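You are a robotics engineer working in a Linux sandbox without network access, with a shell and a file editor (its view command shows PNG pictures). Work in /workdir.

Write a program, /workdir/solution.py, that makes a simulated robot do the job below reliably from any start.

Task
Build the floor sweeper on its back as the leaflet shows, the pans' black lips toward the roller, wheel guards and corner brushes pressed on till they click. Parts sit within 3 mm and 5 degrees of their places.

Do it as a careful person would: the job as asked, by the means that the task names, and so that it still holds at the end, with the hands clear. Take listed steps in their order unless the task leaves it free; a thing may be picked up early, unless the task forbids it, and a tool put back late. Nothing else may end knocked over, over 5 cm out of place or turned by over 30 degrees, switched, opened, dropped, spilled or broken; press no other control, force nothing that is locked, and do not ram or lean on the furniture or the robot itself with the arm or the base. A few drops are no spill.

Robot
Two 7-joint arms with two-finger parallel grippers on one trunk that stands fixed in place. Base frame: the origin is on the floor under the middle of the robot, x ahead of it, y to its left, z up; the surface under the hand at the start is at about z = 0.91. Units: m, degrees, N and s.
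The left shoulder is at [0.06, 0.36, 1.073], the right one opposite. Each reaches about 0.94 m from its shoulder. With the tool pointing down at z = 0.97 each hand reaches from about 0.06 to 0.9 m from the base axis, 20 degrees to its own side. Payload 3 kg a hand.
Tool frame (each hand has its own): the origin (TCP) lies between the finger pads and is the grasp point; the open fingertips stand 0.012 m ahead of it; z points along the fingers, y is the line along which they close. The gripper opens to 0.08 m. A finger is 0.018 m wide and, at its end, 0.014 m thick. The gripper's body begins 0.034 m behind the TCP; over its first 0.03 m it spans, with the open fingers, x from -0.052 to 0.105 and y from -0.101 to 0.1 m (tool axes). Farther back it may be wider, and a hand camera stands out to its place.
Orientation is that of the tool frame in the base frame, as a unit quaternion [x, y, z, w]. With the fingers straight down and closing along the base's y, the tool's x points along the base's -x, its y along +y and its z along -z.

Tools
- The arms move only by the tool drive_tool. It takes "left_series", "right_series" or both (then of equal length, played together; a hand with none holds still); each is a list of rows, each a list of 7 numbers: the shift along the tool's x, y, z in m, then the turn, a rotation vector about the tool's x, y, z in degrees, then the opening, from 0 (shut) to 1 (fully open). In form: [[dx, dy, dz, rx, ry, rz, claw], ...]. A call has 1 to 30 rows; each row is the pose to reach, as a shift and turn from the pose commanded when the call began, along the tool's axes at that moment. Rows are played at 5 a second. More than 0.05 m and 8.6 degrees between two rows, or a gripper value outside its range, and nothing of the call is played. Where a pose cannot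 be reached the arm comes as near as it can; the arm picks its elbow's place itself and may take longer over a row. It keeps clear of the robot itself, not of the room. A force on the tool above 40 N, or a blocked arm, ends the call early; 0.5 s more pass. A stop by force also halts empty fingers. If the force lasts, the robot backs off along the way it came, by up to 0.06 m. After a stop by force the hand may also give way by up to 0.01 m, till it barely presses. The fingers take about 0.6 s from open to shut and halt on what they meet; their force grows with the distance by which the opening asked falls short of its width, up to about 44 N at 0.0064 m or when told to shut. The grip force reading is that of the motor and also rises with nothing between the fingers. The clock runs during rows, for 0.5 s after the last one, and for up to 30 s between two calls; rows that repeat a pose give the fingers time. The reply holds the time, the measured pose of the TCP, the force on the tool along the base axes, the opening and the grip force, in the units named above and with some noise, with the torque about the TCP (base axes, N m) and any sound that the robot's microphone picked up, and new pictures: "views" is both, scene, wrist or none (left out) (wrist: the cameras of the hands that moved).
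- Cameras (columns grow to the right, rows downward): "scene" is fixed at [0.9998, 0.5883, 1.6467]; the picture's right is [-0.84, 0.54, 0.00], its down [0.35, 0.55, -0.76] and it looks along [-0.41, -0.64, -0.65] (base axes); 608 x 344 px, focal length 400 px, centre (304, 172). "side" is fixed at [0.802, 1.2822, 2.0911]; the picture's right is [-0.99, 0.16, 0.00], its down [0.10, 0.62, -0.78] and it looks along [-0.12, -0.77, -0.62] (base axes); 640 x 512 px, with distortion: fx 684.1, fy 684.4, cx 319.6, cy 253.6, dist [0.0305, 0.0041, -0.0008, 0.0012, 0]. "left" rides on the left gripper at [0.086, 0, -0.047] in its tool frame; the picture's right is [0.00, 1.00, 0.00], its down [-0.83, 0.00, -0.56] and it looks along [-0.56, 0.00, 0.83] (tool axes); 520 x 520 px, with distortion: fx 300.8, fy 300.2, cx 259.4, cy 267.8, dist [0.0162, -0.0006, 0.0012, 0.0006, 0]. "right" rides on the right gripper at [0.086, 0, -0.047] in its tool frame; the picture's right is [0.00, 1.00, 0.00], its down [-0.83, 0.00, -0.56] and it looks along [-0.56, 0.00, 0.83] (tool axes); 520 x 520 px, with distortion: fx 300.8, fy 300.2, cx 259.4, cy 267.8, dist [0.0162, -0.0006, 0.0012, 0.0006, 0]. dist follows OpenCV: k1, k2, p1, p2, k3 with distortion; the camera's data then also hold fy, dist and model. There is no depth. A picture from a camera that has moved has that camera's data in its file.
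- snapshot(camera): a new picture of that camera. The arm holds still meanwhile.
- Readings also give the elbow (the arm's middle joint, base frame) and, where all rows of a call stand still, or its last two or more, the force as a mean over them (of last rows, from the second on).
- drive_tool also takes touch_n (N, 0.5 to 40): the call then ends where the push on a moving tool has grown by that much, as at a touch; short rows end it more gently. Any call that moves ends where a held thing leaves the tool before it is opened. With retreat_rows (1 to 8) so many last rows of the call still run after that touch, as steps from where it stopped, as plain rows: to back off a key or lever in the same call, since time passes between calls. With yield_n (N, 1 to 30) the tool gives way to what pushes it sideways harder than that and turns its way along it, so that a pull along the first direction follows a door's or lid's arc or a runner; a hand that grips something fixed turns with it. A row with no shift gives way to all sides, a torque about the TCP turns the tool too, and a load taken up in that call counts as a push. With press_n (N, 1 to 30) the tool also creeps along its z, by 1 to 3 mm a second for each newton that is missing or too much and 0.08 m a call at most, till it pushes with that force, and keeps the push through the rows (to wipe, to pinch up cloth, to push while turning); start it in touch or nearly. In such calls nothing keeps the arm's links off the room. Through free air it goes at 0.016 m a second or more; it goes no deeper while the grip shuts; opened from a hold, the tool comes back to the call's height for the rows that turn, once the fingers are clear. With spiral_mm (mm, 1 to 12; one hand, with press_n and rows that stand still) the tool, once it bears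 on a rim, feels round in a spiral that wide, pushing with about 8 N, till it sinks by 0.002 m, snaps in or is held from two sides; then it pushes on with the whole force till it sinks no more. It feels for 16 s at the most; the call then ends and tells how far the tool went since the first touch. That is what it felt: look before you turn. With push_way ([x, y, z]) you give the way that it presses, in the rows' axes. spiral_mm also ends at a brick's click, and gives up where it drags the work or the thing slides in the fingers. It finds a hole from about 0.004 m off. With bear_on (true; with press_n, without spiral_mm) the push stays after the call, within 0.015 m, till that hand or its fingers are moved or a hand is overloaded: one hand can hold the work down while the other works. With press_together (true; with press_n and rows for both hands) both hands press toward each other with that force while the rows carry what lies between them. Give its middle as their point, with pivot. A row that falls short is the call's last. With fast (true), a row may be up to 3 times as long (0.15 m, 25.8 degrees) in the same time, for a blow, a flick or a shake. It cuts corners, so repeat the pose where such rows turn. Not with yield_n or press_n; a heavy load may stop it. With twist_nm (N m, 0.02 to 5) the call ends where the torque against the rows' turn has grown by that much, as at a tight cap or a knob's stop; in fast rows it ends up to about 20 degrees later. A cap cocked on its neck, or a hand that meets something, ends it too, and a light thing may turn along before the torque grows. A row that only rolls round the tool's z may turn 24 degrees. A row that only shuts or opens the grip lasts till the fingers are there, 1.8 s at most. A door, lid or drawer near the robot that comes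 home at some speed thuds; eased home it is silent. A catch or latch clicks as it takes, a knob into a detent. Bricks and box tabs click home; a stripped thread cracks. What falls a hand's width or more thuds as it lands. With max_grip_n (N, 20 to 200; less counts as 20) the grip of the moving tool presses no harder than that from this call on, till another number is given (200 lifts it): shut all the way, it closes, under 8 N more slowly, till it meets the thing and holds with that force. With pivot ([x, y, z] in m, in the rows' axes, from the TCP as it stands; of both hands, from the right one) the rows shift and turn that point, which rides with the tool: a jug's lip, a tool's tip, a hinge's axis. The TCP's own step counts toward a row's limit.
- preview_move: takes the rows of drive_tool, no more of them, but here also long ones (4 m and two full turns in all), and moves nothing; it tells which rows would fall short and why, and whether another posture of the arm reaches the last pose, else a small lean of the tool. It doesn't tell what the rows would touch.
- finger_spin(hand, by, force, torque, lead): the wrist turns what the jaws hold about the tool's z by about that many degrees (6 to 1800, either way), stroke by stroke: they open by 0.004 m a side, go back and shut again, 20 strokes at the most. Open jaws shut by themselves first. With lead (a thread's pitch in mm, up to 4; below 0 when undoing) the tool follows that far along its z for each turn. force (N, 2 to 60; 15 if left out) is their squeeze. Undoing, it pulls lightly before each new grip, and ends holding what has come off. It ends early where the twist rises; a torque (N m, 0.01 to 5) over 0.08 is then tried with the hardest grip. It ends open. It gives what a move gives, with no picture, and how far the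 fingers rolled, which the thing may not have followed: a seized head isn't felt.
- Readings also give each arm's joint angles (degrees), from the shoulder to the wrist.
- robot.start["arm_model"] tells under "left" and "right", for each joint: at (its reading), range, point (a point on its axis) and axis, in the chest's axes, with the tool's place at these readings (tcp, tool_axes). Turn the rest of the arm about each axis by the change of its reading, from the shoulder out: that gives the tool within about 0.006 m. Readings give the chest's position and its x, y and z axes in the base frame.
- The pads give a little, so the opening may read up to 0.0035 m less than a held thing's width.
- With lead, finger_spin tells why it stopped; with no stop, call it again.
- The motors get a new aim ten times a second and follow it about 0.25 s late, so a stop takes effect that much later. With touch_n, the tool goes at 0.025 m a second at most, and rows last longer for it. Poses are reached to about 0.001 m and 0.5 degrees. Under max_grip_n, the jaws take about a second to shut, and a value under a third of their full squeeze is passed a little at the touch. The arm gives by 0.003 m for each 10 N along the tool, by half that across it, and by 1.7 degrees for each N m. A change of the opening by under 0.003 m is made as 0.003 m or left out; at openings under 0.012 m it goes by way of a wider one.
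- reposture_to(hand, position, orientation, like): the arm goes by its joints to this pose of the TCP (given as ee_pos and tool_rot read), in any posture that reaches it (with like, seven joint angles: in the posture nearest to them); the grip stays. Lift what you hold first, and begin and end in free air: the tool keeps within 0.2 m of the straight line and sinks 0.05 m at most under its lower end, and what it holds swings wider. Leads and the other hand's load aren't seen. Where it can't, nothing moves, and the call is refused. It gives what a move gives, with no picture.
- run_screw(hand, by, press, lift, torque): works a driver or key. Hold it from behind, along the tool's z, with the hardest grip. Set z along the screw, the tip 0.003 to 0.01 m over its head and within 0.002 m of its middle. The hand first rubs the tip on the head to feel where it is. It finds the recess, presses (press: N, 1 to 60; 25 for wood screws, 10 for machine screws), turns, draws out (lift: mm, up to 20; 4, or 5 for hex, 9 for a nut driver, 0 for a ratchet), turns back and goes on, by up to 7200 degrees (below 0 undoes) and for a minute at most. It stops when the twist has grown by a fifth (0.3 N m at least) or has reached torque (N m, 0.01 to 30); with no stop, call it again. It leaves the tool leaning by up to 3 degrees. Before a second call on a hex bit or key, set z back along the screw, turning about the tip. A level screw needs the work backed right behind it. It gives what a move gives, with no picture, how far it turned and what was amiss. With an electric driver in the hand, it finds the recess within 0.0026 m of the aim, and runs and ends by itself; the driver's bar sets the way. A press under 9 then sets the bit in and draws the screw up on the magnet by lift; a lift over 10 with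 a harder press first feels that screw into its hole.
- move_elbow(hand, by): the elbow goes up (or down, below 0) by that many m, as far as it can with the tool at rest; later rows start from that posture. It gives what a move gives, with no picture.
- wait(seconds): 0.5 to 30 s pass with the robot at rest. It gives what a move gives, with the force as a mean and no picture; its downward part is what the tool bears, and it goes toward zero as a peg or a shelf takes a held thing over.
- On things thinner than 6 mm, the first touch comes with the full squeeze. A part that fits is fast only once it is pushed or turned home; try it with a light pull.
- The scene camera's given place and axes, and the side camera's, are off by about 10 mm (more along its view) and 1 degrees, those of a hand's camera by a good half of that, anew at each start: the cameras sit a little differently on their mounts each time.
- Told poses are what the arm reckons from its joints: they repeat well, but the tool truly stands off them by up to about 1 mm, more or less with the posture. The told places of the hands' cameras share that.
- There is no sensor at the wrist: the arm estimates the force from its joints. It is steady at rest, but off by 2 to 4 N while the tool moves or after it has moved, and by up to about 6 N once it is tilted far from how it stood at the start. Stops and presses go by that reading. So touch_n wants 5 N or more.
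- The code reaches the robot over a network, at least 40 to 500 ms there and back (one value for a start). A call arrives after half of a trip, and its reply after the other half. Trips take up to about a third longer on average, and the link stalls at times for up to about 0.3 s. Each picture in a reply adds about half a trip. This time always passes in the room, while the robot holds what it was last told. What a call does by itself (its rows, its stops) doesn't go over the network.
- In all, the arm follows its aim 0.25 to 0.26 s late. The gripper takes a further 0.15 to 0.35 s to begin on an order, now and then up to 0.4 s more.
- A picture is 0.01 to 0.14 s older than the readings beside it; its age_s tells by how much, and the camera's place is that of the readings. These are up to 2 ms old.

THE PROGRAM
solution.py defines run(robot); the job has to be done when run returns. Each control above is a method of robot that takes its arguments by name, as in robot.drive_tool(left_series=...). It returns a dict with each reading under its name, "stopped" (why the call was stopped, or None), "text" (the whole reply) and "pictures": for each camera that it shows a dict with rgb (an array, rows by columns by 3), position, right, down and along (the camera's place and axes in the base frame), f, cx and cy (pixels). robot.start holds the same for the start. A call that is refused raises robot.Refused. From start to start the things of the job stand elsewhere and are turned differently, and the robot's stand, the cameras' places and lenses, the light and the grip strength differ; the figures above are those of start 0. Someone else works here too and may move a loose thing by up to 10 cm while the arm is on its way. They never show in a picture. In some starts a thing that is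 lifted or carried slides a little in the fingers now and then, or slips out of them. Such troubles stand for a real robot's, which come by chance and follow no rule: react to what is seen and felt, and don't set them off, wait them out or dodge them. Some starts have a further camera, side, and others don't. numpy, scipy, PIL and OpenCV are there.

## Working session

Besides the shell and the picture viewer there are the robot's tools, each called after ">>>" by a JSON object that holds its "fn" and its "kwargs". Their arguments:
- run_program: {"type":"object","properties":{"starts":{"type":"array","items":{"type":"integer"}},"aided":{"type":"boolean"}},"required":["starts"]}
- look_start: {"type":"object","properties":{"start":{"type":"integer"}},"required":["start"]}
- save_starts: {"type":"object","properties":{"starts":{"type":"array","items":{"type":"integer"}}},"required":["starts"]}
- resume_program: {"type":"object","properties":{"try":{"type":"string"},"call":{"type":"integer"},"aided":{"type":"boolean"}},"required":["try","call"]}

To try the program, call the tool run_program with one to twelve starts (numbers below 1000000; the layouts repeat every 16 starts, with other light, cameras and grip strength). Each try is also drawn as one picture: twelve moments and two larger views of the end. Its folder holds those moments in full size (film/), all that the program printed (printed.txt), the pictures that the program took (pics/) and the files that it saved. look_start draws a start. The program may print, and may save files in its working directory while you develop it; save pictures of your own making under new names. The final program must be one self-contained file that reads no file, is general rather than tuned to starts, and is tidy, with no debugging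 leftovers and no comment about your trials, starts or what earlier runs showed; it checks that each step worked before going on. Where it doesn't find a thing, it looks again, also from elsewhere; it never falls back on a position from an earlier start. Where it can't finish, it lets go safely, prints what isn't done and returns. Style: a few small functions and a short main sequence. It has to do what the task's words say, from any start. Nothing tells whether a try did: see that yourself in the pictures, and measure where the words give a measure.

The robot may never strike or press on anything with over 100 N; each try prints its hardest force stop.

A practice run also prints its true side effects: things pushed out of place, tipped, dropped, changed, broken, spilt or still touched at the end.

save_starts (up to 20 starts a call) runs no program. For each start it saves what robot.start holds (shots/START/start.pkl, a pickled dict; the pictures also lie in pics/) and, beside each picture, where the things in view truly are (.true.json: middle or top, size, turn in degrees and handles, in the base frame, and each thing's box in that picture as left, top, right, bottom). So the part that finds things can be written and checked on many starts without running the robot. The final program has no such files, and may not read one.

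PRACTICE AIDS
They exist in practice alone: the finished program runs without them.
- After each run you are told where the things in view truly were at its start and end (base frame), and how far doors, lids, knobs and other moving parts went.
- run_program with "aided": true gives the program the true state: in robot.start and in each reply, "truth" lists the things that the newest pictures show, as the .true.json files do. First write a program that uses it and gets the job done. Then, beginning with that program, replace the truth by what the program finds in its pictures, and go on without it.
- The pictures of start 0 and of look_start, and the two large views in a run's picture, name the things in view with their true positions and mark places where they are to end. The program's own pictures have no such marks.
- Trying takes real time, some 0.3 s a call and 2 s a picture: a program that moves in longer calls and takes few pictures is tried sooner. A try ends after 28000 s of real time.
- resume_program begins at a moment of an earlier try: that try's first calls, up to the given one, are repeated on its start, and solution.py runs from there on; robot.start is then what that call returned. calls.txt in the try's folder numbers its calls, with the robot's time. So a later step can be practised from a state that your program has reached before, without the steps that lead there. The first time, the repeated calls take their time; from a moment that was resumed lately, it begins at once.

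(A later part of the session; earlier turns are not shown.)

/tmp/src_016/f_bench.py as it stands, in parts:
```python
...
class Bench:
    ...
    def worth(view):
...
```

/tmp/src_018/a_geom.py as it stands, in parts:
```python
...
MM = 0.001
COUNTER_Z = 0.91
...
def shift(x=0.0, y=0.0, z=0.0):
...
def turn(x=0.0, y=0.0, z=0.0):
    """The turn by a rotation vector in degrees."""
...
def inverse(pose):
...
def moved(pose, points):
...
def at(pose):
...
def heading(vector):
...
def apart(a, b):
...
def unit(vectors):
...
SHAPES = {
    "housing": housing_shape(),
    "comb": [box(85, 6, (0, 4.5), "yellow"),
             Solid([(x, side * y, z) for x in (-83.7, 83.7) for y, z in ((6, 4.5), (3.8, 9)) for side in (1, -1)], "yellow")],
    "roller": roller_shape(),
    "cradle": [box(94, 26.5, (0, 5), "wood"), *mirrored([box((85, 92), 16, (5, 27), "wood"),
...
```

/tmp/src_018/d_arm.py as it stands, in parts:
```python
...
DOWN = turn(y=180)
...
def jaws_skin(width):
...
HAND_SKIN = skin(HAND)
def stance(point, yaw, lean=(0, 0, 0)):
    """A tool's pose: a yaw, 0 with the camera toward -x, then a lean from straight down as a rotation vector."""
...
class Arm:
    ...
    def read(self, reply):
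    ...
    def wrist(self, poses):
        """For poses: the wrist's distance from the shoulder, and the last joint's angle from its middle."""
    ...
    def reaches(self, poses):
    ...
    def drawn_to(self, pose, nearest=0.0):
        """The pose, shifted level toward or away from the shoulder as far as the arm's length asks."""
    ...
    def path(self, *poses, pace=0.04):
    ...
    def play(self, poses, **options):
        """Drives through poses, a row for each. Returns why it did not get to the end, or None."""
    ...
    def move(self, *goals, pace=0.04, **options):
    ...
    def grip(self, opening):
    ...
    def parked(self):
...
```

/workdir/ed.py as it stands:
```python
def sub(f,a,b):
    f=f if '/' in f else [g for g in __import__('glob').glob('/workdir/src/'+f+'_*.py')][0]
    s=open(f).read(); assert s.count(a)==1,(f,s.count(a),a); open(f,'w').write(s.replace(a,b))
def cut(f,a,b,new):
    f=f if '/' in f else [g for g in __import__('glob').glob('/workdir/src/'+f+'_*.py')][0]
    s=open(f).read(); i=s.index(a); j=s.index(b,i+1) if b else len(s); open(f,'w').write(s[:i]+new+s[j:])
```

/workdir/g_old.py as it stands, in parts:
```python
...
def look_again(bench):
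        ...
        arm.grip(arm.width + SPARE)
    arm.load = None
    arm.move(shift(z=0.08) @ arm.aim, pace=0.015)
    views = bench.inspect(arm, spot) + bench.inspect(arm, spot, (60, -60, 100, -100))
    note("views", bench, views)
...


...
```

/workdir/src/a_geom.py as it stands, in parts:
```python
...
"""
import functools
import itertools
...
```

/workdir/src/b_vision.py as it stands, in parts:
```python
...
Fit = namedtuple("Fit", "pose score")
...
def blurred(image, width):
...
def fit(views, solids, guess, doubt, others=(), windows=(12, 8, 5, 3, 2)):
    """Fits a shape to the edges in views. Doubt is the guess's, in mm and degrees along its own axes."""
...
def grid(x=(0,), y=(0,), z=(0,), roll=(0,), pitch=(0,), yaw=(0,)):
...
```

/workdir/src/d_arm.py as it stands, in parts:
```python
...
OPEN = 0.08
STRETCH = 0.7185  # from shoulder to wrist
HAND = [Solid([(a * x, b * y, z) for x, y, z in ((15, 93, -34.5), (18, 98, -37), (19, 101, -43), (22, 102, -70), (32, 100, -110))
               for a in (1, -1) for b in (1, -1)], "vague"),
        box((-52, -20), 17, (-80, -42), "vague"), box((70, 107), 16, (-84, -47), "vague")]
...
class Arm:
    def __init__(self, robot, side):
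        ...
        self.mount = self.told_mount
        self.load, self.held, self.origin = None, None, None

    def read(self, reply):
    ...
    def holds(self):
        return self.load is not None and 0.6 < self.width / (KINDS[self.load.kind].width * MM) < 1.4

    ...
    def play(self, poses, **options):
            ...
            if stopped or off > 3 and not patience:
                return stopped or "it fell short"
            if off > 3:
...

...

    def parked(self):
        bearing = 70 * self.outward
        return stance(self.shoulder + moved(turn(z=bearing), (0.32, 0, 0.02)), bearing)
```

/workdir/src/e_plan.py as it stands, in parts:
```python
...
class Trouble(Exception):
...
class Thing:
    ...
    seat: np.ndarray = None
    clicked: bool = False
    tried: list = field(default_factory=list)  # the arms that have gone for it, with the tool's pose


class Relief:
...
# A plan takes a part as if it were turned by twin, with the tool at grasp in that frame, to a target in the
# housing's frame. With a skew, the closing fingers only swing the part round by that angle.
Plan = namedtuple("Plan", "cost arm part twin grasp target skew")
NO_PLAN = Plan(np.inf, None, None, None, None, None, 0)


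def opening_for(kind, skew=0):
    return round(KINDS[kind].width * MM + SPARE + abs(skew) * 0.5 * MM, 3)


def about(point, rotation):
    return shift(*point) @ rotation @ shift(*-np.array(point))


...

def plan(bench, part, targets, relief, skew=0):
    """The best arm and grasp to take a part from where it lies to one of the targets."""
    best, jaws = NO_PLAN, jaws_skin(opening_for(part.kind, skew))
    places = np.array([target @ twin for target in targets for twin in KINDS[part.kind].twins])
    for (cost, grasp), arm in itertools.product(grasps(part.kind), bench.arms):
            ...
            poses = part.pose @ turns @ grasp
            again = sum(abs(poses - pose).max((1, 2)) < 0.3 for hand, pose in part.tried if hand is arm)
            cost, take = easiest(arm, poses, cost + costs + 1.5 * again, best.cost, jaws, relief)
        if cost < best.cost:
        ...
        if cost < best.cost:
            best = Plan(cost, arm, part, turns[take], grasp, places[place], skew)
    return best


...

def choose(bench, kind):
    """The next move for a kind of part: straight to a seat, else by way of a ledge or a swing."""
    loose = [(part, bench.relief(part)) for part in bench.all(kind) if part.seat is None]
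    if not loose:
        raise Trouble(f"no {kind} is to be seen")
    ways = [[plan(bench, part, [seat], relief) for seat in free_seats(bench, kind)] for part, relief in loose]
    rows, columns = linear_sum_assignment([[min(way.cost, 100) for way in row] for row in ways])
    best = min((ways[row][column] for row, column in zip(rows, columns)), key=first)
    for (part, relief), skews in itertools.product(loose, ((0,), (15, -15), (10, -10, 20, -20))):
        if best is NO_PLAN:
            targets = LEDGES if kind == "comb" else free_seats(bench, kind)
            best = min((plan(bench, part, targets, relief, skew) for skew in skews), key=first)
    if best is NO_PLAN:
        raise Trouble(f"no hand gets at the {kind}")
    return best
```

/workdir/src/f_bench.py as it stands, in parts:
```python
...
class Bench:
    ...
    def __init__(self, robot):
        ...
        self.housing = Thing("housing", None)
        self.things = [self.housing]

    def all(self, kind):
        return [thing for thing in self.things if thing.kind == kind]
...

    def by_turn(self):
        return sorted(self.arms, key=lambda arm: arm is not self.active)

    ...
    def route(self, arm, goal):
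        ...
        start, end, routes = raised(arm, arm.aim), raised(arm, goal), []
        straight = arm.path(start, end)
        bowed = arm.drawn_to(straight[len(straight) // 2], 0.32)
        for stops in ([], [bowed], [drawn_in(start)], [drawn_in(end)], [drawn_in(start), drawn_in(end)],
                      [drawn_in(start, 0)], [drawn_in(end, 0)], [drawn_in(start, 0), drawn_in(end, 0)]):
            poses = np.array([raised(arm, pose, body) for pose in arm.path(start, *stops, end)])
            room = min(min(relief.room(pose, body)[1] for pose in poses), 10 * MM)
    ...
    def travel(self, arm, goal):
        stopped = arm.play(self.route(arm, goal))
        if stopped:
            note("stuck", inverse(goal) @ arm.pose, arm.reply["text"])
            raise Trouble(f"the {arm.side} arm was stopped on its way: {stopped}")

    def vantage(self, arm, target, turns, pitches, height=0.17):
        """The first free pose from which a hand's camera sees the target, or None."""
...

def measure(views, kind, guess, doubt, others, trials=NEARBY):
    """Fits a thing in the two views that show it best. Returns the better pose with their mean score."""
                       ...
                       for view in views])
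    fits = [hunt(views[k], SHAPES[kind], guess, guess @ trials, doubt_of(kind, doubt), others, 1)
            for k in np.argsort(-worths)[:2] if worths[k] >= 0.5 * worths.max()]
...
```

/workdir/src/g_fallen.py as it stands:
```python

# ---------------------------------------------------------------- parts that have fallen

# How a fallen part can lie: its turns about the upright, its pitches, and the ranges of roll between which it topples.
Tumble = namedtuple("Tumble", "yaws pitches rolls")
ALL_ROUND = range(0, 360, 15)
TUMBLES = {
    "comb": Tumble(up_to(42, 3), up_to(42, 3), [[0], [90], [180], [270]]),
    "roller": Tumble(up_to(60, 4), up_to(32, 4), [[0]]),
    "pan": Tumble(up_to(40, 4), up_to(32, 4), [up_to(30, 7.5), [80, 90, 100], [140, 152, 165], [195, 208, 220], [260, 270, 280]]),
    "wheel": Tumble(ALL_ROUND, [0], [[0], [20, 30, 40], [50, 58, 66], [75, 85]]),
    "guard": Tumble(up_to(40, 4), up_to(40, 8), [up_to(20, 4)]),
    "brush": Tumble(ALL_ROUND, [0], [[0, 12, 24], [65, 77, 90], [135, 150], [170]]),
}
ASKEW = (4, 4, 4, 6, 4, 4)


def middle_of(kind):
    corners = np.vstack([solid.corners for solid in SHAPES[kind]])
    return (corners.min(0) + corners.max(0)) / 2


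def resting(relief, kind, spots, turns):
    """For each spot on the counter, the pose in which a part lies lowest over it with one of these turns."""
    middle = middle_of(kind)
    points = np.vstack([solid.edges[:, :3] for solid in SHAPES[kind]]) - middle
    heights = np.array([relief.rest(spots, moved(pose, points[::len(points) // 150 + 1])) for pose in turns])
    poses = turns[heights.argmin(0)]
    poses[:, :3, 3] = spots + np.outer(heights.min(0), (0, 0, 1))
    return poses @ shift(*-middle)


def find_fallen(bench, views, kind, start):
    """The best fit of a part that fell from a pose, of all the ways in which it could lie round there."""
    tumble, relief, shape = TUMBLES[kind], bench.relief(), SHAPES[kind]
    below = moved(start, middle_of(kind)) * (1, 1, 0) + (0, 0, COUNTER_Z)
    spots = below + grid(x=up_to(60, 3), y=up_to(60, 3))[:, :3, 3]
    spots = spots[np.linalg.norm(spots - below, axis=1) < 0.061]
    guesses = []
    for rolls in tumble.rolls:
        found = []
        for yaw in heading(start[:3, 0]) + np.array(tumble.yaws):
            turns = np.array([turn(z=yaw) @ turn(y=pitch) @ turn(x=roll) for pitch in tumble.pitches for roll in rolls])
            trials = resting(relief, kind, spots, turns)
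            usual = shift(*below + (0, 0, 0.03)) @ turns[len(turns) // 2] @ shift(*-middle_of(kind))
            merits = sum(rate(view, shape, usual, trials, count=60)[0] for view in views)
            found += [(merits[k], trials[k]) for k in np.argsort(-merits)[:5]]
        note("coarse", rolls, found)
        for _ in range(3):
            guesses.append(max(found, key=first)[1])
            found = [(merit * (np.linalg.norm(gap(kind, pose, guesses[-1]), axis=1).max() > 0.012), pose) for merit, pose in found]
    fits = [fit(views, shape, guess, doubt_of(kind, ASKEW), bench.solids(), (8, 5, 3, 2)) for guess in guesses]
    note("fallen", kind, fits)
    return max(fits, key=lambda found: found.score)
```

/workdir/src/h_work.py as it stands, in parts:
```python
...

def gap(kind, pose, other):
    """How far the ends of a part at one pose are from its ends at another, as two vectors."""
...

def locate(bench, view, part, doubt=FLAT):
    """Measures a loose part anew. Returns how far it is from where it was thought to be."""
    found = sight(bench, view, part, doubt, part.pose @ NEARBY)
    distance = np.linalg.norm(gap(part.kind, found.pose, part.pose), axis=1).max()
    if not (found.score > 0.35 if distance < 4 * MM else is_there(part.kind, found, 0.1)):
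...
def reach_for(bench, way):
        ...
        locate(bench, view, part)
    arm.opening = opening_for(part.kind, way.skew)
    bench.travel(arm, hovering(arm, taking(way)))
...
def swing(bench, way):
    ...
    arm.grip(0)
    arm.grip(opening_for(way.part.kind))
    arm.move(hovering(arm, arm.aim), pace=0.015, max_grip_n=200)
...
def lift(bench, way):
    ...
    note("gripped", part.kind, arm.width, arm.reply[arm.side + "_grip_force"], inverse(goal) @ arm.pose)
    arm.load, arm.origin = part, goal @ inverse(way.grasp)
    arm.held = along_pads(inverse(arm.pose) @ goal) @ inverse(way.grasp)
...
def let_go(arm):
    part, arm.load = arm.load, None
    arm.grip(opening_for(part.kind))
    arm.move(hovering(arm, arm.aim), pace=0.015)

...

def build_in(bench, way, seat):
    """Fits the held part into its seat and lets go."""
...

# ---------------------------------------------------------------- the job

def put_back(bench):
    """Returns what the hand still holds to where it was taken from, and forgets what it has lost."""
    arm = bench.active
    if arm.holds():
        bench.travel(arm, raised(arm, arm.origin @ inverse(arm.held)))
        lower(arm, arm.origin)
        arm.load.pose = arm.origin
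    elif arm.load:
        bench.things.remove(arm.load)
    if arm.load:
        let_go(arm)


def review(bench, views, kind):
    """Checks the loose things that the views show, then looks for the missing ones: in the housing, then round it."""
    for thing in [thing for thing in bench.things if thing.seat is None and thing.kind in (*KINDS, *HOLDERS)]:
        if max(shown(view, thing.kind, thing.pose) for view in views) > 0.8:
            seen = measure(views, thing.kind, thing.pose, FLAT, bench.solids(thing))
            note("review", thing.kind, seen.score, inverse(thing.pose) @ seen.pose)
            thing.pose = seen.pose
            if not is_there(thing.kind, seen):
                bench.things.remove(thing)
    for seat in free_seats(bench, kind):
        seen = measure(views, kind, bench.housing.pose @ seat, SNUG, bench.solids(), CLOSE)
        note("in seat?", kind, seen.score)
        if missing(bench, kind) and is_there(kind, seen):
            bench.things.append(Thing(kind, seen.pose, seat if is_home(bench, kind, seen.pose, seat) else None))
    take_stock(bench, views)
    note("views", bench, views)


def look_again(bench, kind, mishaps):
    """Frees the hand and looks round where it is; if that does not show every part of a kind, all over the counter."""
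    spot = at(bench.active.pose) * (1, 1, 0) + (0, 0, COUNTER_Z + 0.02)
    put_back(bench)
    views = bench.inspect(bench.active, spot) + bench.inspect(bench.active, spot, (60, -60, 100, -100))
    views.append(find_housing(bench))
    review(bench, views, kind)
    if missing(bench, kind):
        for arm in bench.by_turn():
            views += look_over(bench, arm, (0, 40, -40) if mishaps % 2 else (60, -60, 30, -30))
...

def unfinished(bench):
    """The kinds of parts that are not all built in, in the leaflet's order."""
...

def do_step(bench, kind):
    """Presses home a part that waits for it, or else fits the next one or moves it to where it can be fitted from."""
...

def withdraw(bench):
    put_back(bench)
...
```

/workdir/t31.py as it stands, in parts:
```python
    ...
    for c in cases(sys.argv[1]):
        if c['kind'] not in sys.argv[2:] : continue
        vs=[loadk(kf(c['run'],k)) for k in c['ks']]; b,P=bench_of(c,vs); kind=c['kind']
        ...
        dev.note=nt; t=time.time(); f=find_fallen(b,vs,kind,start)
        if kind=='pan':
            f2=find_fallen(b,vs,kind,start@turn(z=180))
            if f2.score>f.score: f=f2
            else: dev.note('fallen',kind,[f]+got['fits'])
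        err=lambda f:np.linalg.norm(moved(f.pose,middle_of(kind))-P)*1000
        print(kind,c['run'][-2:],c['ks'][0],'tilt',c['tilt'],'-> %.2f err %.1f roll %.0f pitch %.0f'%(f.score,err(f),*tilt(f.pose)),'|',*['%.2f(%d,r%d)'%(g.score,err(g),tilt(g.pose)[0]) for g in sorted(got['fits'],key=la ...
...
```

View /workdir/v/wheel.png

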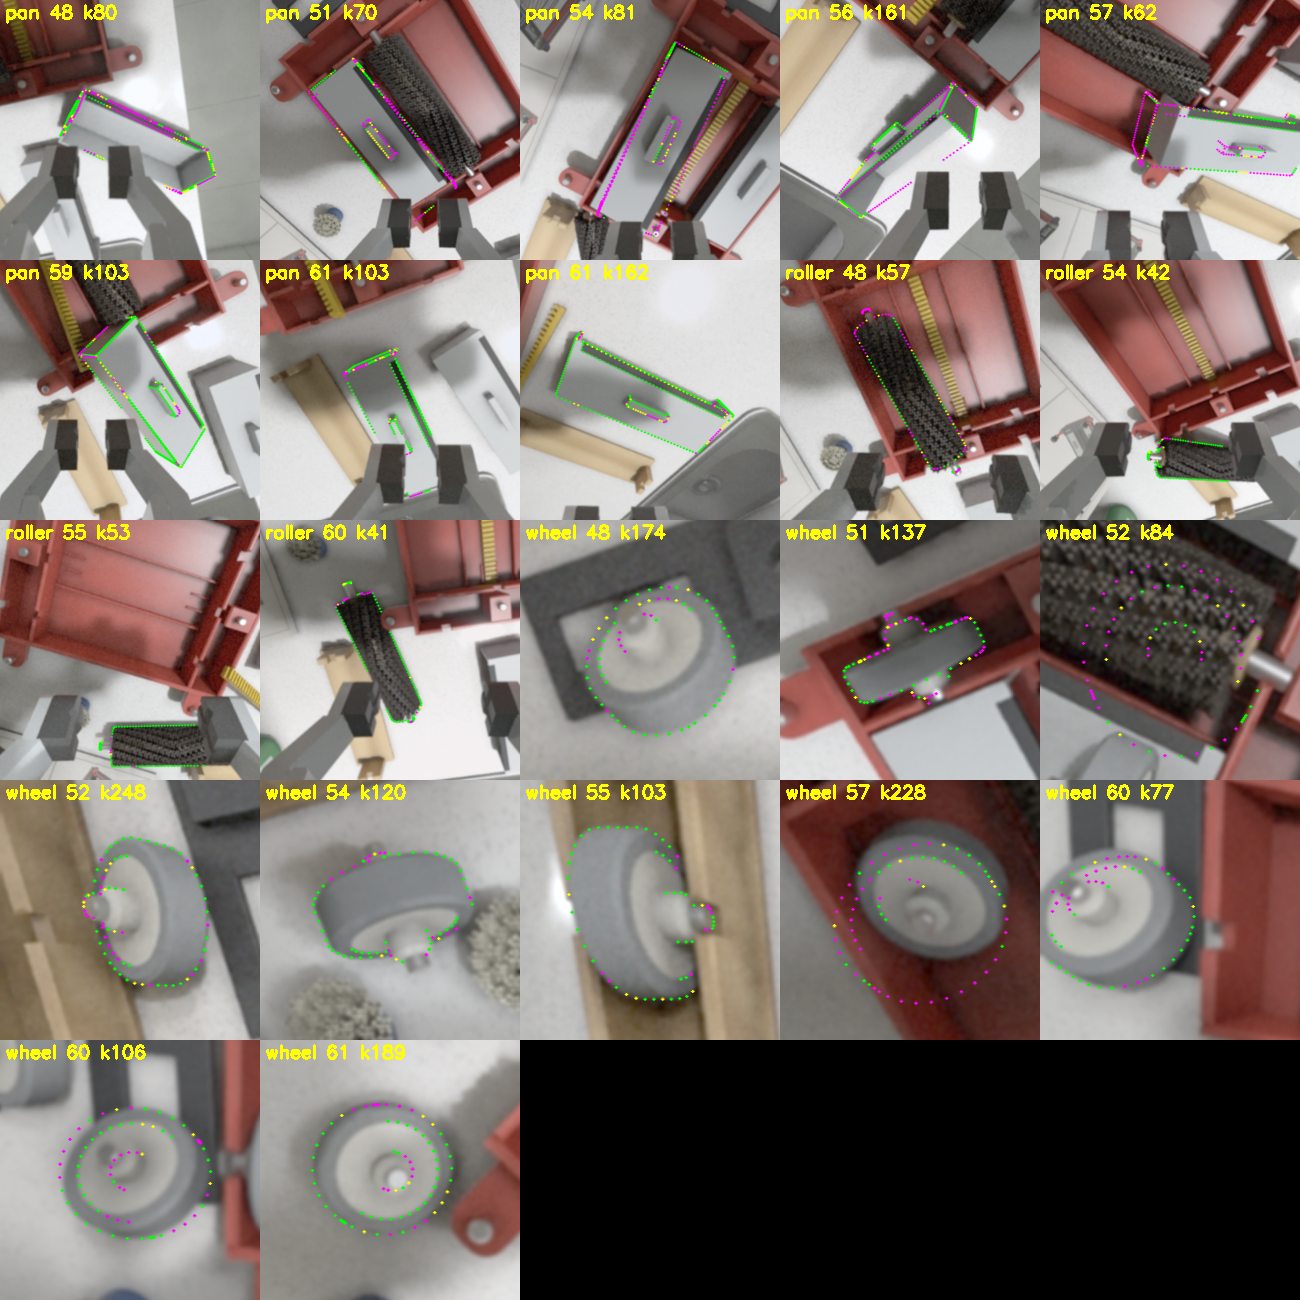

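```bash
cd /workdir; export OMP_NUM_THREADS=1; python3 - <<'EOF'
from ed import *
cut('g','def resting(',None,'''def resting(relief, kind, spots, turns):
    """For each spot on the counter, the pose in which a part lies lowest over it with one of these turns."""
    middle = middle_of(kind)
    points = np.vstack([solid.edges[:, :3] for solid in SHAPES[kind]]) - middle
    points = (points - 2 * MM * np.sign(points))[::len(points) // 120 + 1]
    heights = np.array([relief.rest(spots, moved(pose, points)) for pose in turns])
    poses = turns[heights.argmin(0)]
    poses[:, :3, 3] = spots + np.outer(heights.min(0) + 2 * MM, (0, 0, 1))
    return poses @ shift(*-middle)


def likely_rests(views, relief, kind, start, rolls):
    """A few different poses, with these rolls, in which the views seem to show a part that fell from a pose."""
    tumble, middle = TUMBLES[kind], middle_of(kind)
    below = moved(start, middle) * (1, 1, 0) + (0, 0, COUNTER_Z)
    spots = below + grid(x=up_to(54, 3), y=up_to(54, 3))[:, :3, 3]
    spots, found = spots[np.linalg.norm(spots - below, axis=1) < 0.055], []
    for yaw in heading(start[:3, 0]) + np.array(tumble.yaws):
        turns = np.array([turn(z=yaw) @ turn(y=pitch) @ turn(x=roll) for pitch in tumble.pitches for roll in rolls])
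        trials = resting(relief, kind, spots, turns)
        usual = shift(*below + (0, 0, 0.03)) @ turns[len(turns) // 2] @ shift(*-middle)
        merits = sum(rate(view, SHAPES[kind], usual, trials, count=80)[0] for view in views)
        found += [(merits[k], trials[k]) for k in np.argsort(-merits)[:30]]
    note("coarse", rolls, found)
    rests = []
    for _, pose in sorted(found, key=first, reverse=True):
        if len(rests) < 6 and all(np.linalg.norm(gap(kind, pose, other), axis=1).max() > 0.009 for other in rests):
            rests.append(pose)
    return rests


def find_fallen(bench, views, kind, start):
    """The best fit of a part that fell from a pose, of all the ways in which it could lie round there."""
    relief, soft = bench.relief(), [copy.copy(view) for view in views]
    for view in soft:
        view.image = blurred(view.image, SOFT)
    guesses = [pose for rolls in TUMBLES[kind].rolls for pose in likely_rests(soft, relief, kind, start, rolls)]
    guesses += [bench.housing.pose @ seat for seat in free_seats(bench, kind)]
    fits = [fit(views, SHAPES[kind], guess, doubt_of(kind, ASKEW), bench.solids(), (8, 5, 3, 2)) for guess in guesses]
    note("fallen", kind, fits)
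    return max(fits, key=lambda found: found.score)
SOFT=1.5
''')
sub('a','import functools','import copy\nimport functools')
sub('./t31.py','''        if kind=='pan':
            f2=find_fallen(b,vs,kind,start@turn(z=180))
            if f2.score>f.score: f=f2
            else: dev.note('fallen',kind,[f]+got['fits'])
''','')
sub('./t31.py',"if c['kind'] not in sys.argv[2:] : continue","if c['kind'] not in sys.argv[2:] and '%s%s'%(c['kind'],c['run'][-2:]) not in sys.argv[2:]: continue")
EOF
(timeout 560 python3 t31.py 019 pan51 pan54 pan57 pan48 guard51 roller48 > a.txt 2>&1 &  timeout 560 python3 t31.py 019 wheel52 wheel48 wheel61 brush60 brush61 pan56 comb55 > b.txt 2>&1; wait); cat a.txt b.txt
```

```text
guard 51 207 tilt 28.0 -> 0.63 err 33.3 roll -0 pitch -0 | 0.49(34,r0) 0.33(13,r-2) 0.32(27,r1) 0.27(48,r-6) | 0.65/0.47 15s
pan 48 80 tilt 152.0 -> 0.55 err 7.8 roll -4 pitch 1 | 0.53(0,r-153) 0.48(5,r161) 0.44(4,r161) 0.43(7,r-159) | 0.81/0.81 0.77/0.72 0.85/0.85 0.88/0.88 0.78/0.74 47s
pan 51 70 tilt 0.0 -> 0.80 err 1.3 roll 1 pitch 0 | 0.80(1,r0) 0.80(1,r0) 0.72(2,r1) 0.38(5,r-145) | 0.79/0.79 0.63/0.55 0.65/0.59 0.71/0.67 0.67/0.59 54s
pan 54 81 tilt 18.0 -> 0.78 err 113.4 roll 0 pitch -0 | 0.42(10,r163) 0.35(10,r166) 0.31(9,r155) 0.30(4,r6) | 0.70/0.70 0.67/0.64 0.77/0.73 0.74/0.74 0.65/0.60 55s
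pan 57 62 tilt 16.0 -> 0.81 err 1.6 roll 1 pitch 16 | 0.81(1,r0) 0.38(19,r1) 0.38(5,r12) 0.38(11,r-4) | 0.81/0.81 0.63/0.61 0.76/0.76 0.69/0.67 0.60/0.00 60s
roller 48 57 tilt 16.0 -> 0.45 err 2.5 roll 0 pitch -11 | 0.45(3,r0) 0.42(7,r0) 0.34(7,r0) 0.27(6,r0) | 0.72/0.72 9s
brush 60 273 tilt 77.0 -> 0.77 err 3.1 roll 82 pitch -2 | 0.51(6,r-1) 0.43(4,r2) 0.35(2,r82) 0.35(11,r172) | 0.82/0.82 0.93/0.93 0.71/0.71 0.66/0.66 14s
brush 60 289 tilt 0.0 -> 0.82 err 87.1 roll -2 pitch 1 | 0.33(4,r1) 0.24(29,r148) 0.23(28,r81) 0.18(42,r87) | 0.61/0.48 0.38/0.30 0.30/0.22 0.30/0.20 13s
brush 60 413 tilt 169.0 -> 0.96 err 3.6 roll 168 pitch -2 | 0.96(5,r75) 0.94(8,r0) 0.94(3,r167) 0.93(2,r76) | 0.22/0.22 0.32/0.32 0.32/0.32 0.32/0.32 5s
brush 61 363 tilt 77.0 -> 0.42 err 3.1 roll 67 pitch -2 | 0.39(4,r85) 0.35(12,r89) 0.28(4,r148) 0.27(4,r169) | 0.53/0.53 0.74/0.74 0.53/0.53 0.53/0.53 16s
brush 61 431 tilt 23.0 -> 0.64 err 1.8 roll 26 pitch -5 | 0.39(1,r57) 0.37(149,r0) 0.31(5,r2) 0.29(116,r-5) | 0.47/0.47 0.42/0.42 0.31/0.29 0.32/0.24 14s
comb 55 31 tilt 39.0 -> 0.90 err 1.7 roll 177 pitch 15 | 0.90(1,r179) 0.87(1,r-179) 0.85(1,r-177) 0.82(3,r-108) | 0.87/0.87 0.75/0.74 0.92/0.92 0.81/0.81 28s
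pan 56 161 tilt 90.0 -> 0.76 err 215.3 roll 1 pitch -2 | 0.36(24,r-2) 0.35(22,r5) 0.32(16,r-89) 0.28(21,r-91) | 0.64/0.58 0.60/0.00 0.73/0.00 0.57/0.00 0.59/0.45 52s
wheel 48 174 tilt 93.0 -> 0.83 err 1.5 roll 61 pitch 10 | 0.83(1,r60) 0.80(1,r59) 0.68(357,r1) 0.45(8,r57) | 0.47/0.00 0.55/0.53 0.59/0.59 0.58/0.58 14s
wheel 52 84 tilt 11.0 -> 0.80 err 1.4 roll -3 pitch 0 | 0.41(46,r76) 0.40(46,r66) 0.37(5,r40) 0.37(47,r70) | 0.80/0.80 0.70/0.69 0.72/0.65 0.70/0.63 17s
wheel 52 248 tilt 84.0 -> 0.66 err 438.6 roll 0 pitch 0 | 0.64(240,r-2) 0.63(1,r66) 0.37(42,r-3) 0.34(51,r0) | 0.49/0.00 0.49/0.44 0.51/0.47 0.46/0.45 16s
wheel 61 189 tilt 112.0 -> 0.80 err 1.8 roll 48 pitch -1 | 0.75(1,r61) 0.74(1,r58) 0.73(262,r0) 0.67(0,r45) | 0.80/0.80 0.86/0.86 0.83/0.83 0.86/0.86 17s
```

View /workdir/v/pan51.png

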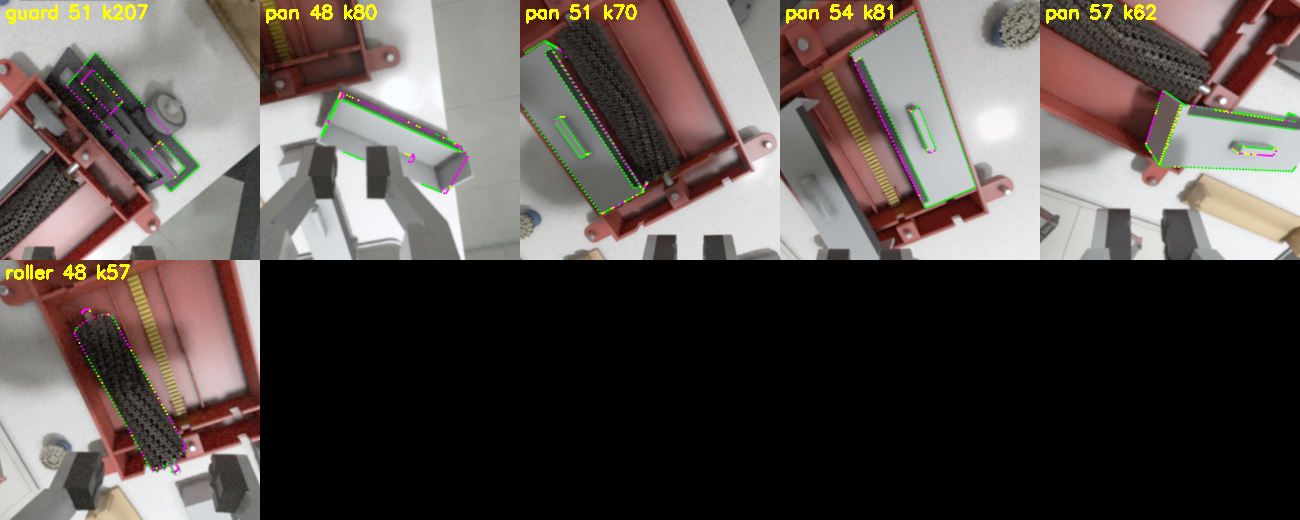

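```bash
cd /workdir; export OMP_NUM_THREADS=1; python3 - <<'EOF'
from ed import *
# ---- arms
sub('d','''STRETCH = 0.7185  # from shoulder to wrist
''','''STRETCH = 0.7185  # from shoulder to wrist
PARKED_JOINTS = [-70, -45, 0, 153, 0, 70, 0]
''')
sub('d','''        self.load, self.held, self.origin = None, None, None
''','''        self.load, self.held, self.span, self.origin = None, None, None, None
''')
sub('d','0.6 < self.width / (KINDS[self.load.kind].width * MM) < 1.4','0.6 < self.width / (self.span * MM) < 1.4')
cut('d','    def parked(self)',None,'''    def parked(self):
        bearing = 70 * self.outward
        return stance(self.shoulder + moved(turn(z=bearing), (0.32, 0, 0.02)), bearing)

    def unwind(self):
        """Rises over everything, and goes to a posture in which no joint is near its end."""
        pose = shift(z=0.2) @ self.parked()
        self.move(self.drawn_to(shift(z=at(pose)[2] - at(self.aim)[2]) @ self.aim))
        turned = Rotation.from_matrix(pose[:3, :3]).as_quat().tolist()
        self.read(self.robot.reposture_to(hand=self.side, position=at(pose).tolist(), orientation=turned, like=PARKED_JOINTS))
        note("unwound", self.side, self.reply[self.side + "_joint angles"], inverse(pose) @ self.pose, self.reply["stopped"])
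        self.aim = self.pose
''')
sub('d','return stopped or "it fell short"','return stopped or FELL_SHORT')
sub('d','PARKED_JOINTS = [','FELL_SHORT = "it fell short"\nPARKED_JOINTS = [')
# ---- plans
sub('e','''    clicked: bool = False
''','''    clicked: bool = False
    fell: bool = False
''')
sub('e','''housing's frame. With a skew, the closing fingers only swing the part round by that angle.
Plan = namedtuple("Plan", "cost arm part twin grasp target skew")
NO_PLAN = Plan(np.inf, None, None, None, None, None, 0)


def opening_for(kind, skew=0):
    return round(KINDS[kind].width * MM + SPARE + abs(skew) * 0.5 * MM, 3)
''','''housing's frame, or with none to a free spot. With a skew, the closing fingers only swing the part by that angle.
Plan = namedtuple("Plan", "cost arm part width twin grasp target skew", defaults=[None] * 6 + [0])
NO_PLAN = Plan(np.inf)


def opening_for(width, skew=0):
    return round((width + abs(skew) / 2) * MM + SPARE, 3)
''')
sub('e','''    best, jaws = NO_PLAN, jaws_skin(opening_for(part.kind, skew))
''','''    best, width = NO_PLAN, KINDS[part.kind].width
    jaws = jaws_skin(opening_for(width, skew))
''')
sub('e','Plan(cost, arm, part, turns[take]','Plan(cost, arm, part, width, turns[take]')
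sub('e','''            again = sum(abs(poses - pose).max((1, 2)) < 0.3 for hand, pose in part.tried if hand is arm)
            cost, take = easiest(arm, poses, cost + costs + 1.5 * again, best.cost, jaws, relief)''','''            cost, take = easiest(arm, poses, cost + costs + staleness(part, arm, poses), best.cost, jaws, relief)''')
sub('e','''def plan(bench''','''def staleness(part, arm, poses):
    """A cost for tool poses that are like those with which an arm has gone for a part before."""
    return 1.5 * sum(abs(poses - pose).max((1, 2)) < 0.3 for hand, pose in part.tried if hand is arm)


def plan(bench''')
cut('e','def choose(',None,'''def plan_fitting(bench, parts):
    """The best move for one of some like parts: straight to a seat, else by way of a ledge or a swing."""
    kind, reliefs = parts[0].kind, [(part, bench.relief(part)) for part in parts]
    ways = [[plan(bench, part, [seat], relief) for seat in free_seats(bench, kind)] for part, relief in reliefs]
    rows, columns = linear_sum_assignment([[min(way.cost, 100) for way in row] for row in ways])
    best = min((ways[row][column] for row, column in zip(rows, columns)), key=first)
    for (part, relief), skews in itertools.product(reliefs, ((0,), (15, -15), (10, -10, 20, -20))):
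        if best is NO_PLAN:
            targets = LEDGES if kind == "comb" else free_seats(bench, kind)
            best = min((plan(bench, part, targets, relief, skew) for skew in skews), key=first)
    return best
''')
# ---- bench
sub('f','''        self.things = [self.housing]
''','''        self.things = [self.housing]
        self.astray = []  # parts that have to be found anew, with their last known poses
''')
sub('f','''    def by_turn(self):''','''    def mislay(self, part):
        if part in self.things and part.seat is None:
            self.things.remove(part)
            self.astray.insert(0, part)

    def by_turn(self):''')
sub('f','''        straight = arm.path(start, end)
''','''        straight, pace = arm.path(start, end), 0.012 if arm.load else 0.04
''')
sub('f','for pose in arm.path(start, *stops, end)])','for pose in arm.path(start, *stops, end, pace=pace)])')
sub('f','''        stopped = arm.play(self.route(arm, goal))
        if stopped:''','''        stopped = arm.play(self.route(arm, goal))
        if stopped == FELL_SHORT:
            note("stuck", inverse(goal) @ arm.pose, arm.reply["text"])
            arm.unwind()
            stopped = arm.play(self.route(arm, goal))
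        if stopped:''')
# ---- fallen
open('src/g_fallen.py','w').write('''

# ---------------------------------------------------------------- parts that have fallen

# How a fallen part can lie: its turns about the upright, its pitches, and the sets of rolls between which it topples.
Tumble = namedtuple("Tumble", "yaws pitches rolls")
TUMBLES = {
    "comb": Tumble(up_to(42, 3), up_to(42, 3), [[-30, 0, 30], [90], [180], [270]]),
    "roller": Tumble(up_to(60, 4), up_to(32, 4), [[0]]),
    "pan": Tumble(up_to(40, 4), up_to(32, 4), [up_to(30, 7.5), [80, 90, 100], [145, 160], [205, 220], [260, 270, 280]]),
    "wheel": Tumble(range(0, 360, 15), [0], [[0], [20, 30, 40], [50, 58, 66], [75, 85]]),
    "guard": Tumble(up_to(40, 4), up_to(40, 8), [up_to(20, 4)]),
    "brush": Tumble(range(0, 360, 15), [0], [[0, 12, 24], [65, 77, 90], [135, 150], [170]]),
}
ASKEW = (4, 4, 4, 6, 4, 4)


def points_of(kind):
    """Points on a part's edges, from its middle; and that middle."""
    points = np.vstack([rows for solid in SHAPES[kind] for rows in (solid.corners, solid.edges[:, :3])])
    middle = (points.min(0) + points.max(0)) / 2
    return points - middle, middle


def below(part):
    return moved(part.pose, points_of(part.kind)[1]) * (1, 1, 0) + (0, 0, COUNTER_Z)


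def roll_of(pose):
    return heading((pose[2, 2], pose[2, 1]))


def is_level(pose):
    return pose[2, 2] > 0.9995


def is_toppled(part):
    return part.kind not in ("roller", "guard") and abs(roll_of(part.pose)) > 35


def resting(relief, kind, spots, turns):
    """For each spot on the counter, the pose in which a part lies lowest over it with one of these turns."""
    points, middle = points_of(kind)
    points = (points - 2 * MM * np.sign(points))[::len(points) // 120 + 1]
    heights = np.array([relief.rest(spots, moved(pose, points)) for pose in turns])
    poses = turns[heights.argmin(0)]
    poses[:, :3, 3] = spots + np.outer(heights.min(0) + 2 * MM, (0, 0, 1))
    return poses @ shift(*-middle)


def likely_rests(views, relief, part, centre, rolls):
    """A few different poses round a spot, with these rolls, in which the views seem to show a part."""
    tumble, steps, found = TUMBLES[part.kind], grid(x=up_to(54, 3), y=up_to(54, 3))[:, :3, 3], []
    spots = centre + steps[np.linalg.norm(steps, axis=1) < 0.055]
    for yaw in heading(part.pose[:3, 0]) + np.array(tumble.yaws):
        turns = np.array([turn(z=yaw) @ turn(y=pitch) @ turn(x=roll) for pitch in tumble.pitches for roll in rolls])
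        trials = resting(relief, part.kind, spots, turns)
        usual = shift(*centre + (0, 0, 0.03)) @ turns[len(turns) // 2] @ shift(*-points_of(part.kind)[1])
        merits = sum(rate(view, SHAPES[part.kind], usual, trials, count=80)[0] for view in views)
        found += [(merits[k], trials[k]) for k in np.argsort(-merits)[:30]]
    note("coarse", rolls, found)
    rests = []
    for _, pose in sorted(found, key=first, reverse=True):
        if len(rests) < 6 and all(np.linalg.norm(gap(part.kind, pose, other), axis=1).max() > 0.009 for other in rests):
            rests.append(pose)
    return rests


def find_fallen(bench, views, part, centre):
    """The best fit of a part in a free seat, or in any way in which it could lie round a spot."""
    kind, relief, soft, fits = part.kind, bench.relief(), [copy.copy(view) for view in views], []
    for view in soft:
        view.image = blurred(view.image, 1.5)
    guesses = [pose for rolls in TUMBLES[kind].rolls for pose in likely_rests(soft, relief, part, centre, rolls)]
    for guess in guesses + [bench.housing.pose @ seat for seat in free_seats(bench, kind)]:
        pose, score = fit(views, SHAPES[kind], guess, doubt_of(kind, FLAT if is_level(guess) else ASKEW), bench.solids(), (8, 5, 3, 2))
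        fits.append(Fit(pose, score * min(sum(shown(view, kind, pose) for view in views) / 2, 1)))
    note("fallen", bench, views, part, centre, fits)
    return max(fits, key=lambda found: found.score + 0.08 * found.pose[2, 2] + 0.05 * is_level(found.pose))


def rescues(part):
    """Ways to hold a part as it lies, as (width, the tool's poses in its frame, their costs)."""
    (points, middle), is_long = points_of(part.kind), KINDS[part.kind].ends is LONG
    spins = {"wheel": [turn(y=a) for a in up_to(50, 25)], "brush": [turn(z=a) for a in up_to(50, 25)]}.get(part.kind, [])
    for across in np.eye(3)[1:] if is_long else [spin[:3, 0] for spin in spins]:
        frame, along = shift(*middle), unit(np.cross(across, part.pose[2, :3]))
        frame[:3, :3] = np.column_stack([along, across, np.cross(along, across)])
        height = (points @ frame[:3, 2]).max() + 3 * MM if is_long else 0
        ways = np.array(list(itertools.product((0, 40, -40) if is_long else (0,), (0, 3, 6), up_to(30, 5), (0, 180))))
        poses = np.array([frame @ shift(x * MM, 0, height + z * MM) @ turn(y=lean) @ turn(z=end) @ DOWN for x, z, lean, end in ways])
        slant = abs(ways[:, 2]) / 10 if is_long else np.degrees(np.arccos(-poses[:, 2, 2])) / 10
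        yield np.ptp(points @ across) / MM, poses, abs(ways[:, 0]) / 40 + ways[:, 1] / 4 + slant


def plan_rescue(bench, part):
    """The best arm and grasp to take a part that cannot go to a seat from where it lies."""
    best, relief = NO_PLAN, bench.relief(part)
    for (width, holds, costs), arm in itertools.product(rescues(part), bench.arms):
        poses = part.pose @ holds
        costs = costs + staleness(part, arm, poses) + 0.7 * (arm is not bench.active)
        cost, index = easiest(arm, poses, costs, best.cost, jaws_skin(opening_for(width)), relief)
        if cost < best.cost:
            best = Plan(cost, arm, part, width, np.eye(4), holds[index])
    return best


def plan_release(bench, arm):
    """A pose for the held part over a free spot of the counter, as upright and as low as the hand allows."""
    part, relief, hand = arm.load, bench.relief(), np.vstack([HAND_SKIN, jaws_skin(round(arm.width, 3))])
    (points, middle), best = points_of(part.kind), (np.inf, part.pose)
    ground = grid(x=up_to(points[:, 0].max() / MM + 10, 6), y=up_to(points[:, 1].max() / MM + 20, 6))[:, :3, 3]
    for place, yaw in itertools.product(bench.housing.pose @ grid(x=up_to(270, 30), y=range(-50, 220, 20)), range(0, 360, 30)):
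        place = place @ turn(z=yaw)
        cost = np.linalg.norm(at(place) - below(part)) / 0.1 + min(-relief.room(place, ground)[1] / MM, 5)
        for left in roll_of(arm.origin) * np.arange(0, 0.8, 0.1) if cost < best[0] else ():
            pose = place @ turn(x=left) @ shift(*-middle)
            tool = pose @ inverse(arm.held)
            rise = shift(z=max(5 * MM - relief.room(tool, hand)[1], -relief.room(pose, points + middle)[0]))
            drop = moved(rise @ pose, points + middle)[:, 2].min() - COUNTER_Z
            total = cost + abs(left) / 6 + drop / (8 * MM) + (arm.wrist(rise @ tool)[1] / 100) ** 2
            if total < best[0] and tool[2, 2] < -0.5 and arm.reaches(rise @ tool) and arm.reaches(raised(arm, rise @ tool)):
                best = total, rise @ pose
    return best[1]
''')
# ---- work
g=open('src/h_work.py').read(); i=g.index('def gap('); j=g.index('def locate('); gap=g[i:j]
open('src/h_work.py','w').write(g[:i]+g[j:])
sub('e','def about(',gap+'def about(')
sub('h','''def locate(bench, view, part, doubt=FLAT):''','''def locate(bench, view, part):''')
sub('h','''    found = sight(bench, view, part, doubt, part.pose @ NEARBY)
''','''    askew = part.fell and not is_level(part.pose)
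    found = sight(bench, view, part, *((SNUG, part.pose @ CLOSE) if askew else (FLAT, part.pose @ NEARBY)))
''')
sub('h','arm.opening = opening_for(part.kind, way.skew)','arm.opening = opening_for(way.width, way.skew)')
sub('h','arm.grip(opening_for(way.part.kind))','arm.grip(opening_for(way.width))')
sub('h','arm.load, arm.origin = part, goal','arm.load, arm.span, arm.origin = part, way.width, goal')
sub('h','''    part, arm.load = arm.load, None
    arm.grip(opening_for(part.kind))
''','''    arm.load = None
    arm.grip(opening_for(arm.span))
''')
sub('h','''def build_in(''','''def set_upright(bench, arm):
    """Lets the held part go over a free spot, turned so that it may settle the right way up."""
    part, pose = arm.load, plan_release(bench, arm)
    note("release", inverse(bench.housing.pose) @ pose, inverse(bench.housing.pose) @ pose @ inverse(arm.held))
    bench.travel(arm, raised(arm, pose @ inverse(arm.held)))
    lower(arm, pose)
    part.pose = pose
    let_go(arm)
    raise Trouble(f"the {part.kind} had to be laid down anew")


def build_in(''')
cut('h','def put_back(','def unfinished(','''def put_back(bench):
    """Returns what the hand still holds to where it was taken from."""
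    arm = bench.active
    if arm.holds():
        bench.travel(arm, raised(arm, arm.origin @ inverse(arm.held)))
        lower(arm, arm.origin)
    if arm.load:
        arm.load.pose = arm.origin if arm.holds() else arm.pose @ arm.held
        bench.mislay(arm.load)
        let_go(arm)


def review(bench, views):
    """Checks the loose things that the views show."""
    for thing in [thing for thing in bench.things if thing.seat is None and thing.kind in (*KINDS, *HOLDERS)]:
        if not thing.fell and max(shown(view, thing.kind, thing.pose) for view in views) > 0.8:
            seen = measure(views, thing.kind, thing.pose, FLAT, bench.solids(thing))
            note("review", thing.kind, seen.score, inverse(thing.pose) @ seen.pose)
            if is_there(thing.kind, seen):
                thing.pose = seen.pose
            else:
                bench.mislay(thing)


def look_round(bench, spot):
    """Views of a spot from several sides."""
    views = []
    for arm in bench.by_turn():
        for turns in ((0, 20, -20), (80, 60, 40), (160, 130, -130), (-80, -60, -40)) if len(views) < 3 else ():
            views += bench.inspect(arm, spot + (0, 0, 0.02), turns, (0, -10, 10, 20, 30))
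    return views


def retrieve(bench, views, part, centre, margin=0.0):
    """Puts a part that went astray back on the bench, if the views show it round a spot."""
    views = sorted(views, key=lambda view: -worth(view, part.kind, shift(*centre - below(part)) @ part.pose))[:4]
    found = find_fallen(bench, views, part, centre)
    if is_there(part.kind, found, margin):
        part.seat = next((seat for seat in free_seats(bench, part.kind) if is_home(bench, part.kind, found.pose, seat)), None)
        part.pose, part.fell, part.clicked = found.pose, True, False
        bench.astray.remove(part)
        bench.things.append(part)
        bench.set_housing(bench.housing.pose)


def look_again(bench, kind, mishaps):
    """Frees the hand and looks for the parts of a kind that went astray: where they were last, then all over."""
    put_back(bench)
    views = [find_housing(bench)]
    for part in [part for part in bench.astray if part.kind == kind][:missing(bench, kind)]:
        views += look_round(bench, below(part))
        review(bench, views)
        retrieve(bench, views, part, below(part))
    take_stock(bench, views)
    if missing(bench, kind):
        for arm in bench.by_turn():
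            views += look_over(bench, arm, (0, 40, -40) if mishaps % 2 else (60, -60, 30, -30))
        review(bench, views)
        take_stock(bench, views)
    for step, part in itertools.product(FARTHER, [part for part in bench.astray if part.kind == kind]):
        if missing(bench, kind) and part in bench.astray:
            retrieve(bench, views, part, below(part) + step, 0.1)
    note("views", bench, views)


''')
sub('h','''# ---------------------------------------------------------------- the job

''','''# ---------------------------------------------------------------- the job

FARTHER = [moved(turn(z=a), (reach, 0, 0)) for reach, count in ((0.085, 6), (0.16, 12)) for a in range(0, 360, 360 // count)]


''')
cut('h','def do_step(','def withdraw(','''def choose(bench, kind):
    """The next move for a kind of part. One that has fallen comes first, as it may lie in the way."""
    loose = [part for part in bench.all(kind) if part.seat is None]
    if not loose:
        raise Trouble(f"no {kind} is to be seen")
    loose = [part for part in loose if part.fell] or loose
    way = NO_PLAN if any(map(is_toppled, loose)) else plan_fitting(bench, loose)
    if way is NO_PLAN:
        way = min((plan_rescue(bench, part) for part in loose if part.fell), key=first, default=NO_PLAN)
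    if way is NO_PLAN:
        bench.mislay(loose[0])
        raise Trouble(f"no hand gets at the {kind}")
    return way


def handle(bench, way):
    """Carries out a plan."""
    way.part.tried.append((way.arm, taking(way)))
    if not reach_for(bench, way):
        return None
    if way.skew:
        return swing(bench, way)
    lift(bench, way)
    if way.target is None:
        return set_upright(bench, way.arm)
    seat = next((seat for seat in KINDS[way.part.kind].seats if apart(seat, way.target) < MM), None)
    return set_down(bench, way) if seat is None else build_in(bench, way, seat)


def do_step(bench, kind):
    """Presses home a part that waits for it, or else fits the next one or moves it to where it can be fitted from."""
    for part in bench.all(kind):
        if KINDS[kind].clicks and part.seat is not None and not part.clicked:
            click_home(bench, part)
            return
    way = choose(bench, kind)
    note("plan", kind, way.arm.side, way.cost, way.width, way.twin, way.grasp, way.target, way.skew)
    try:
        handle(bench, way)
    except (Trouble, bench.robot.Refused):
        if way.arm.load is None:
            bench.mislay(way.part)
        raise


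def build(bench):
    """Works through the steps, with a new look round after each mishap; gives up if they go on for one part."""
    mishaps, sure = Counter(), True
    for _ in range(100):
        if not unfinished(bench):
            break
        kind = unfinished(bench)[0]
        step = kind, len(free_seats(bench, kind))
        if mishaps[step] > 6:
            break
        try:
            if sure:
                do_step(bench, kind)
            else:
                look_again(bench, kind, mishaps[step])
            sure = True
        except (Trouble, bench.robot.Refused) as trouble:
            print("looking again:", trouble)
            note("TROUBLE", str(trouble), inverse(bench.housing.pose) @ bench.active.pose, bench.active.width)
            mishaps[step], sure = mishaps[step] + 1, False


''')
cut('f','def measure(','    fits = [hunt','''def worth(view, kind, pose):
    """How well a view shows a thing at a pose: whole, from above and from near."""
    return shown(view, kind, pose) ** 3 * unit(at(pose) - at(view.camera))[2] ** 2 / apart(view.camera, pose)


def measure(views, kind, guess, doubt, others, trials=NEARBY):
    """Fits a thing in the two views that show it best. Returns the better pose with their mean score."""
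    worths = np.array([worth(view, kind, guess) for view in views])
''')
EOF
./build.sh x/debug.py; python3 chk.py; grep -n "choose\|opening_for" t3.py t13.py t23.py
```

```text
1806 solution.py
undefined self top
undefined pose top
undefined c top
undefined d top
undefined upper top
unused ['time']
long [200, 331, 793, 1258, 1273, 1320, 1767, 1768, 1773, 1776, 1783, 1785, 1787, 1789, 1798, 1804]
t3.py:26:            try: P=choose(b,k)
```

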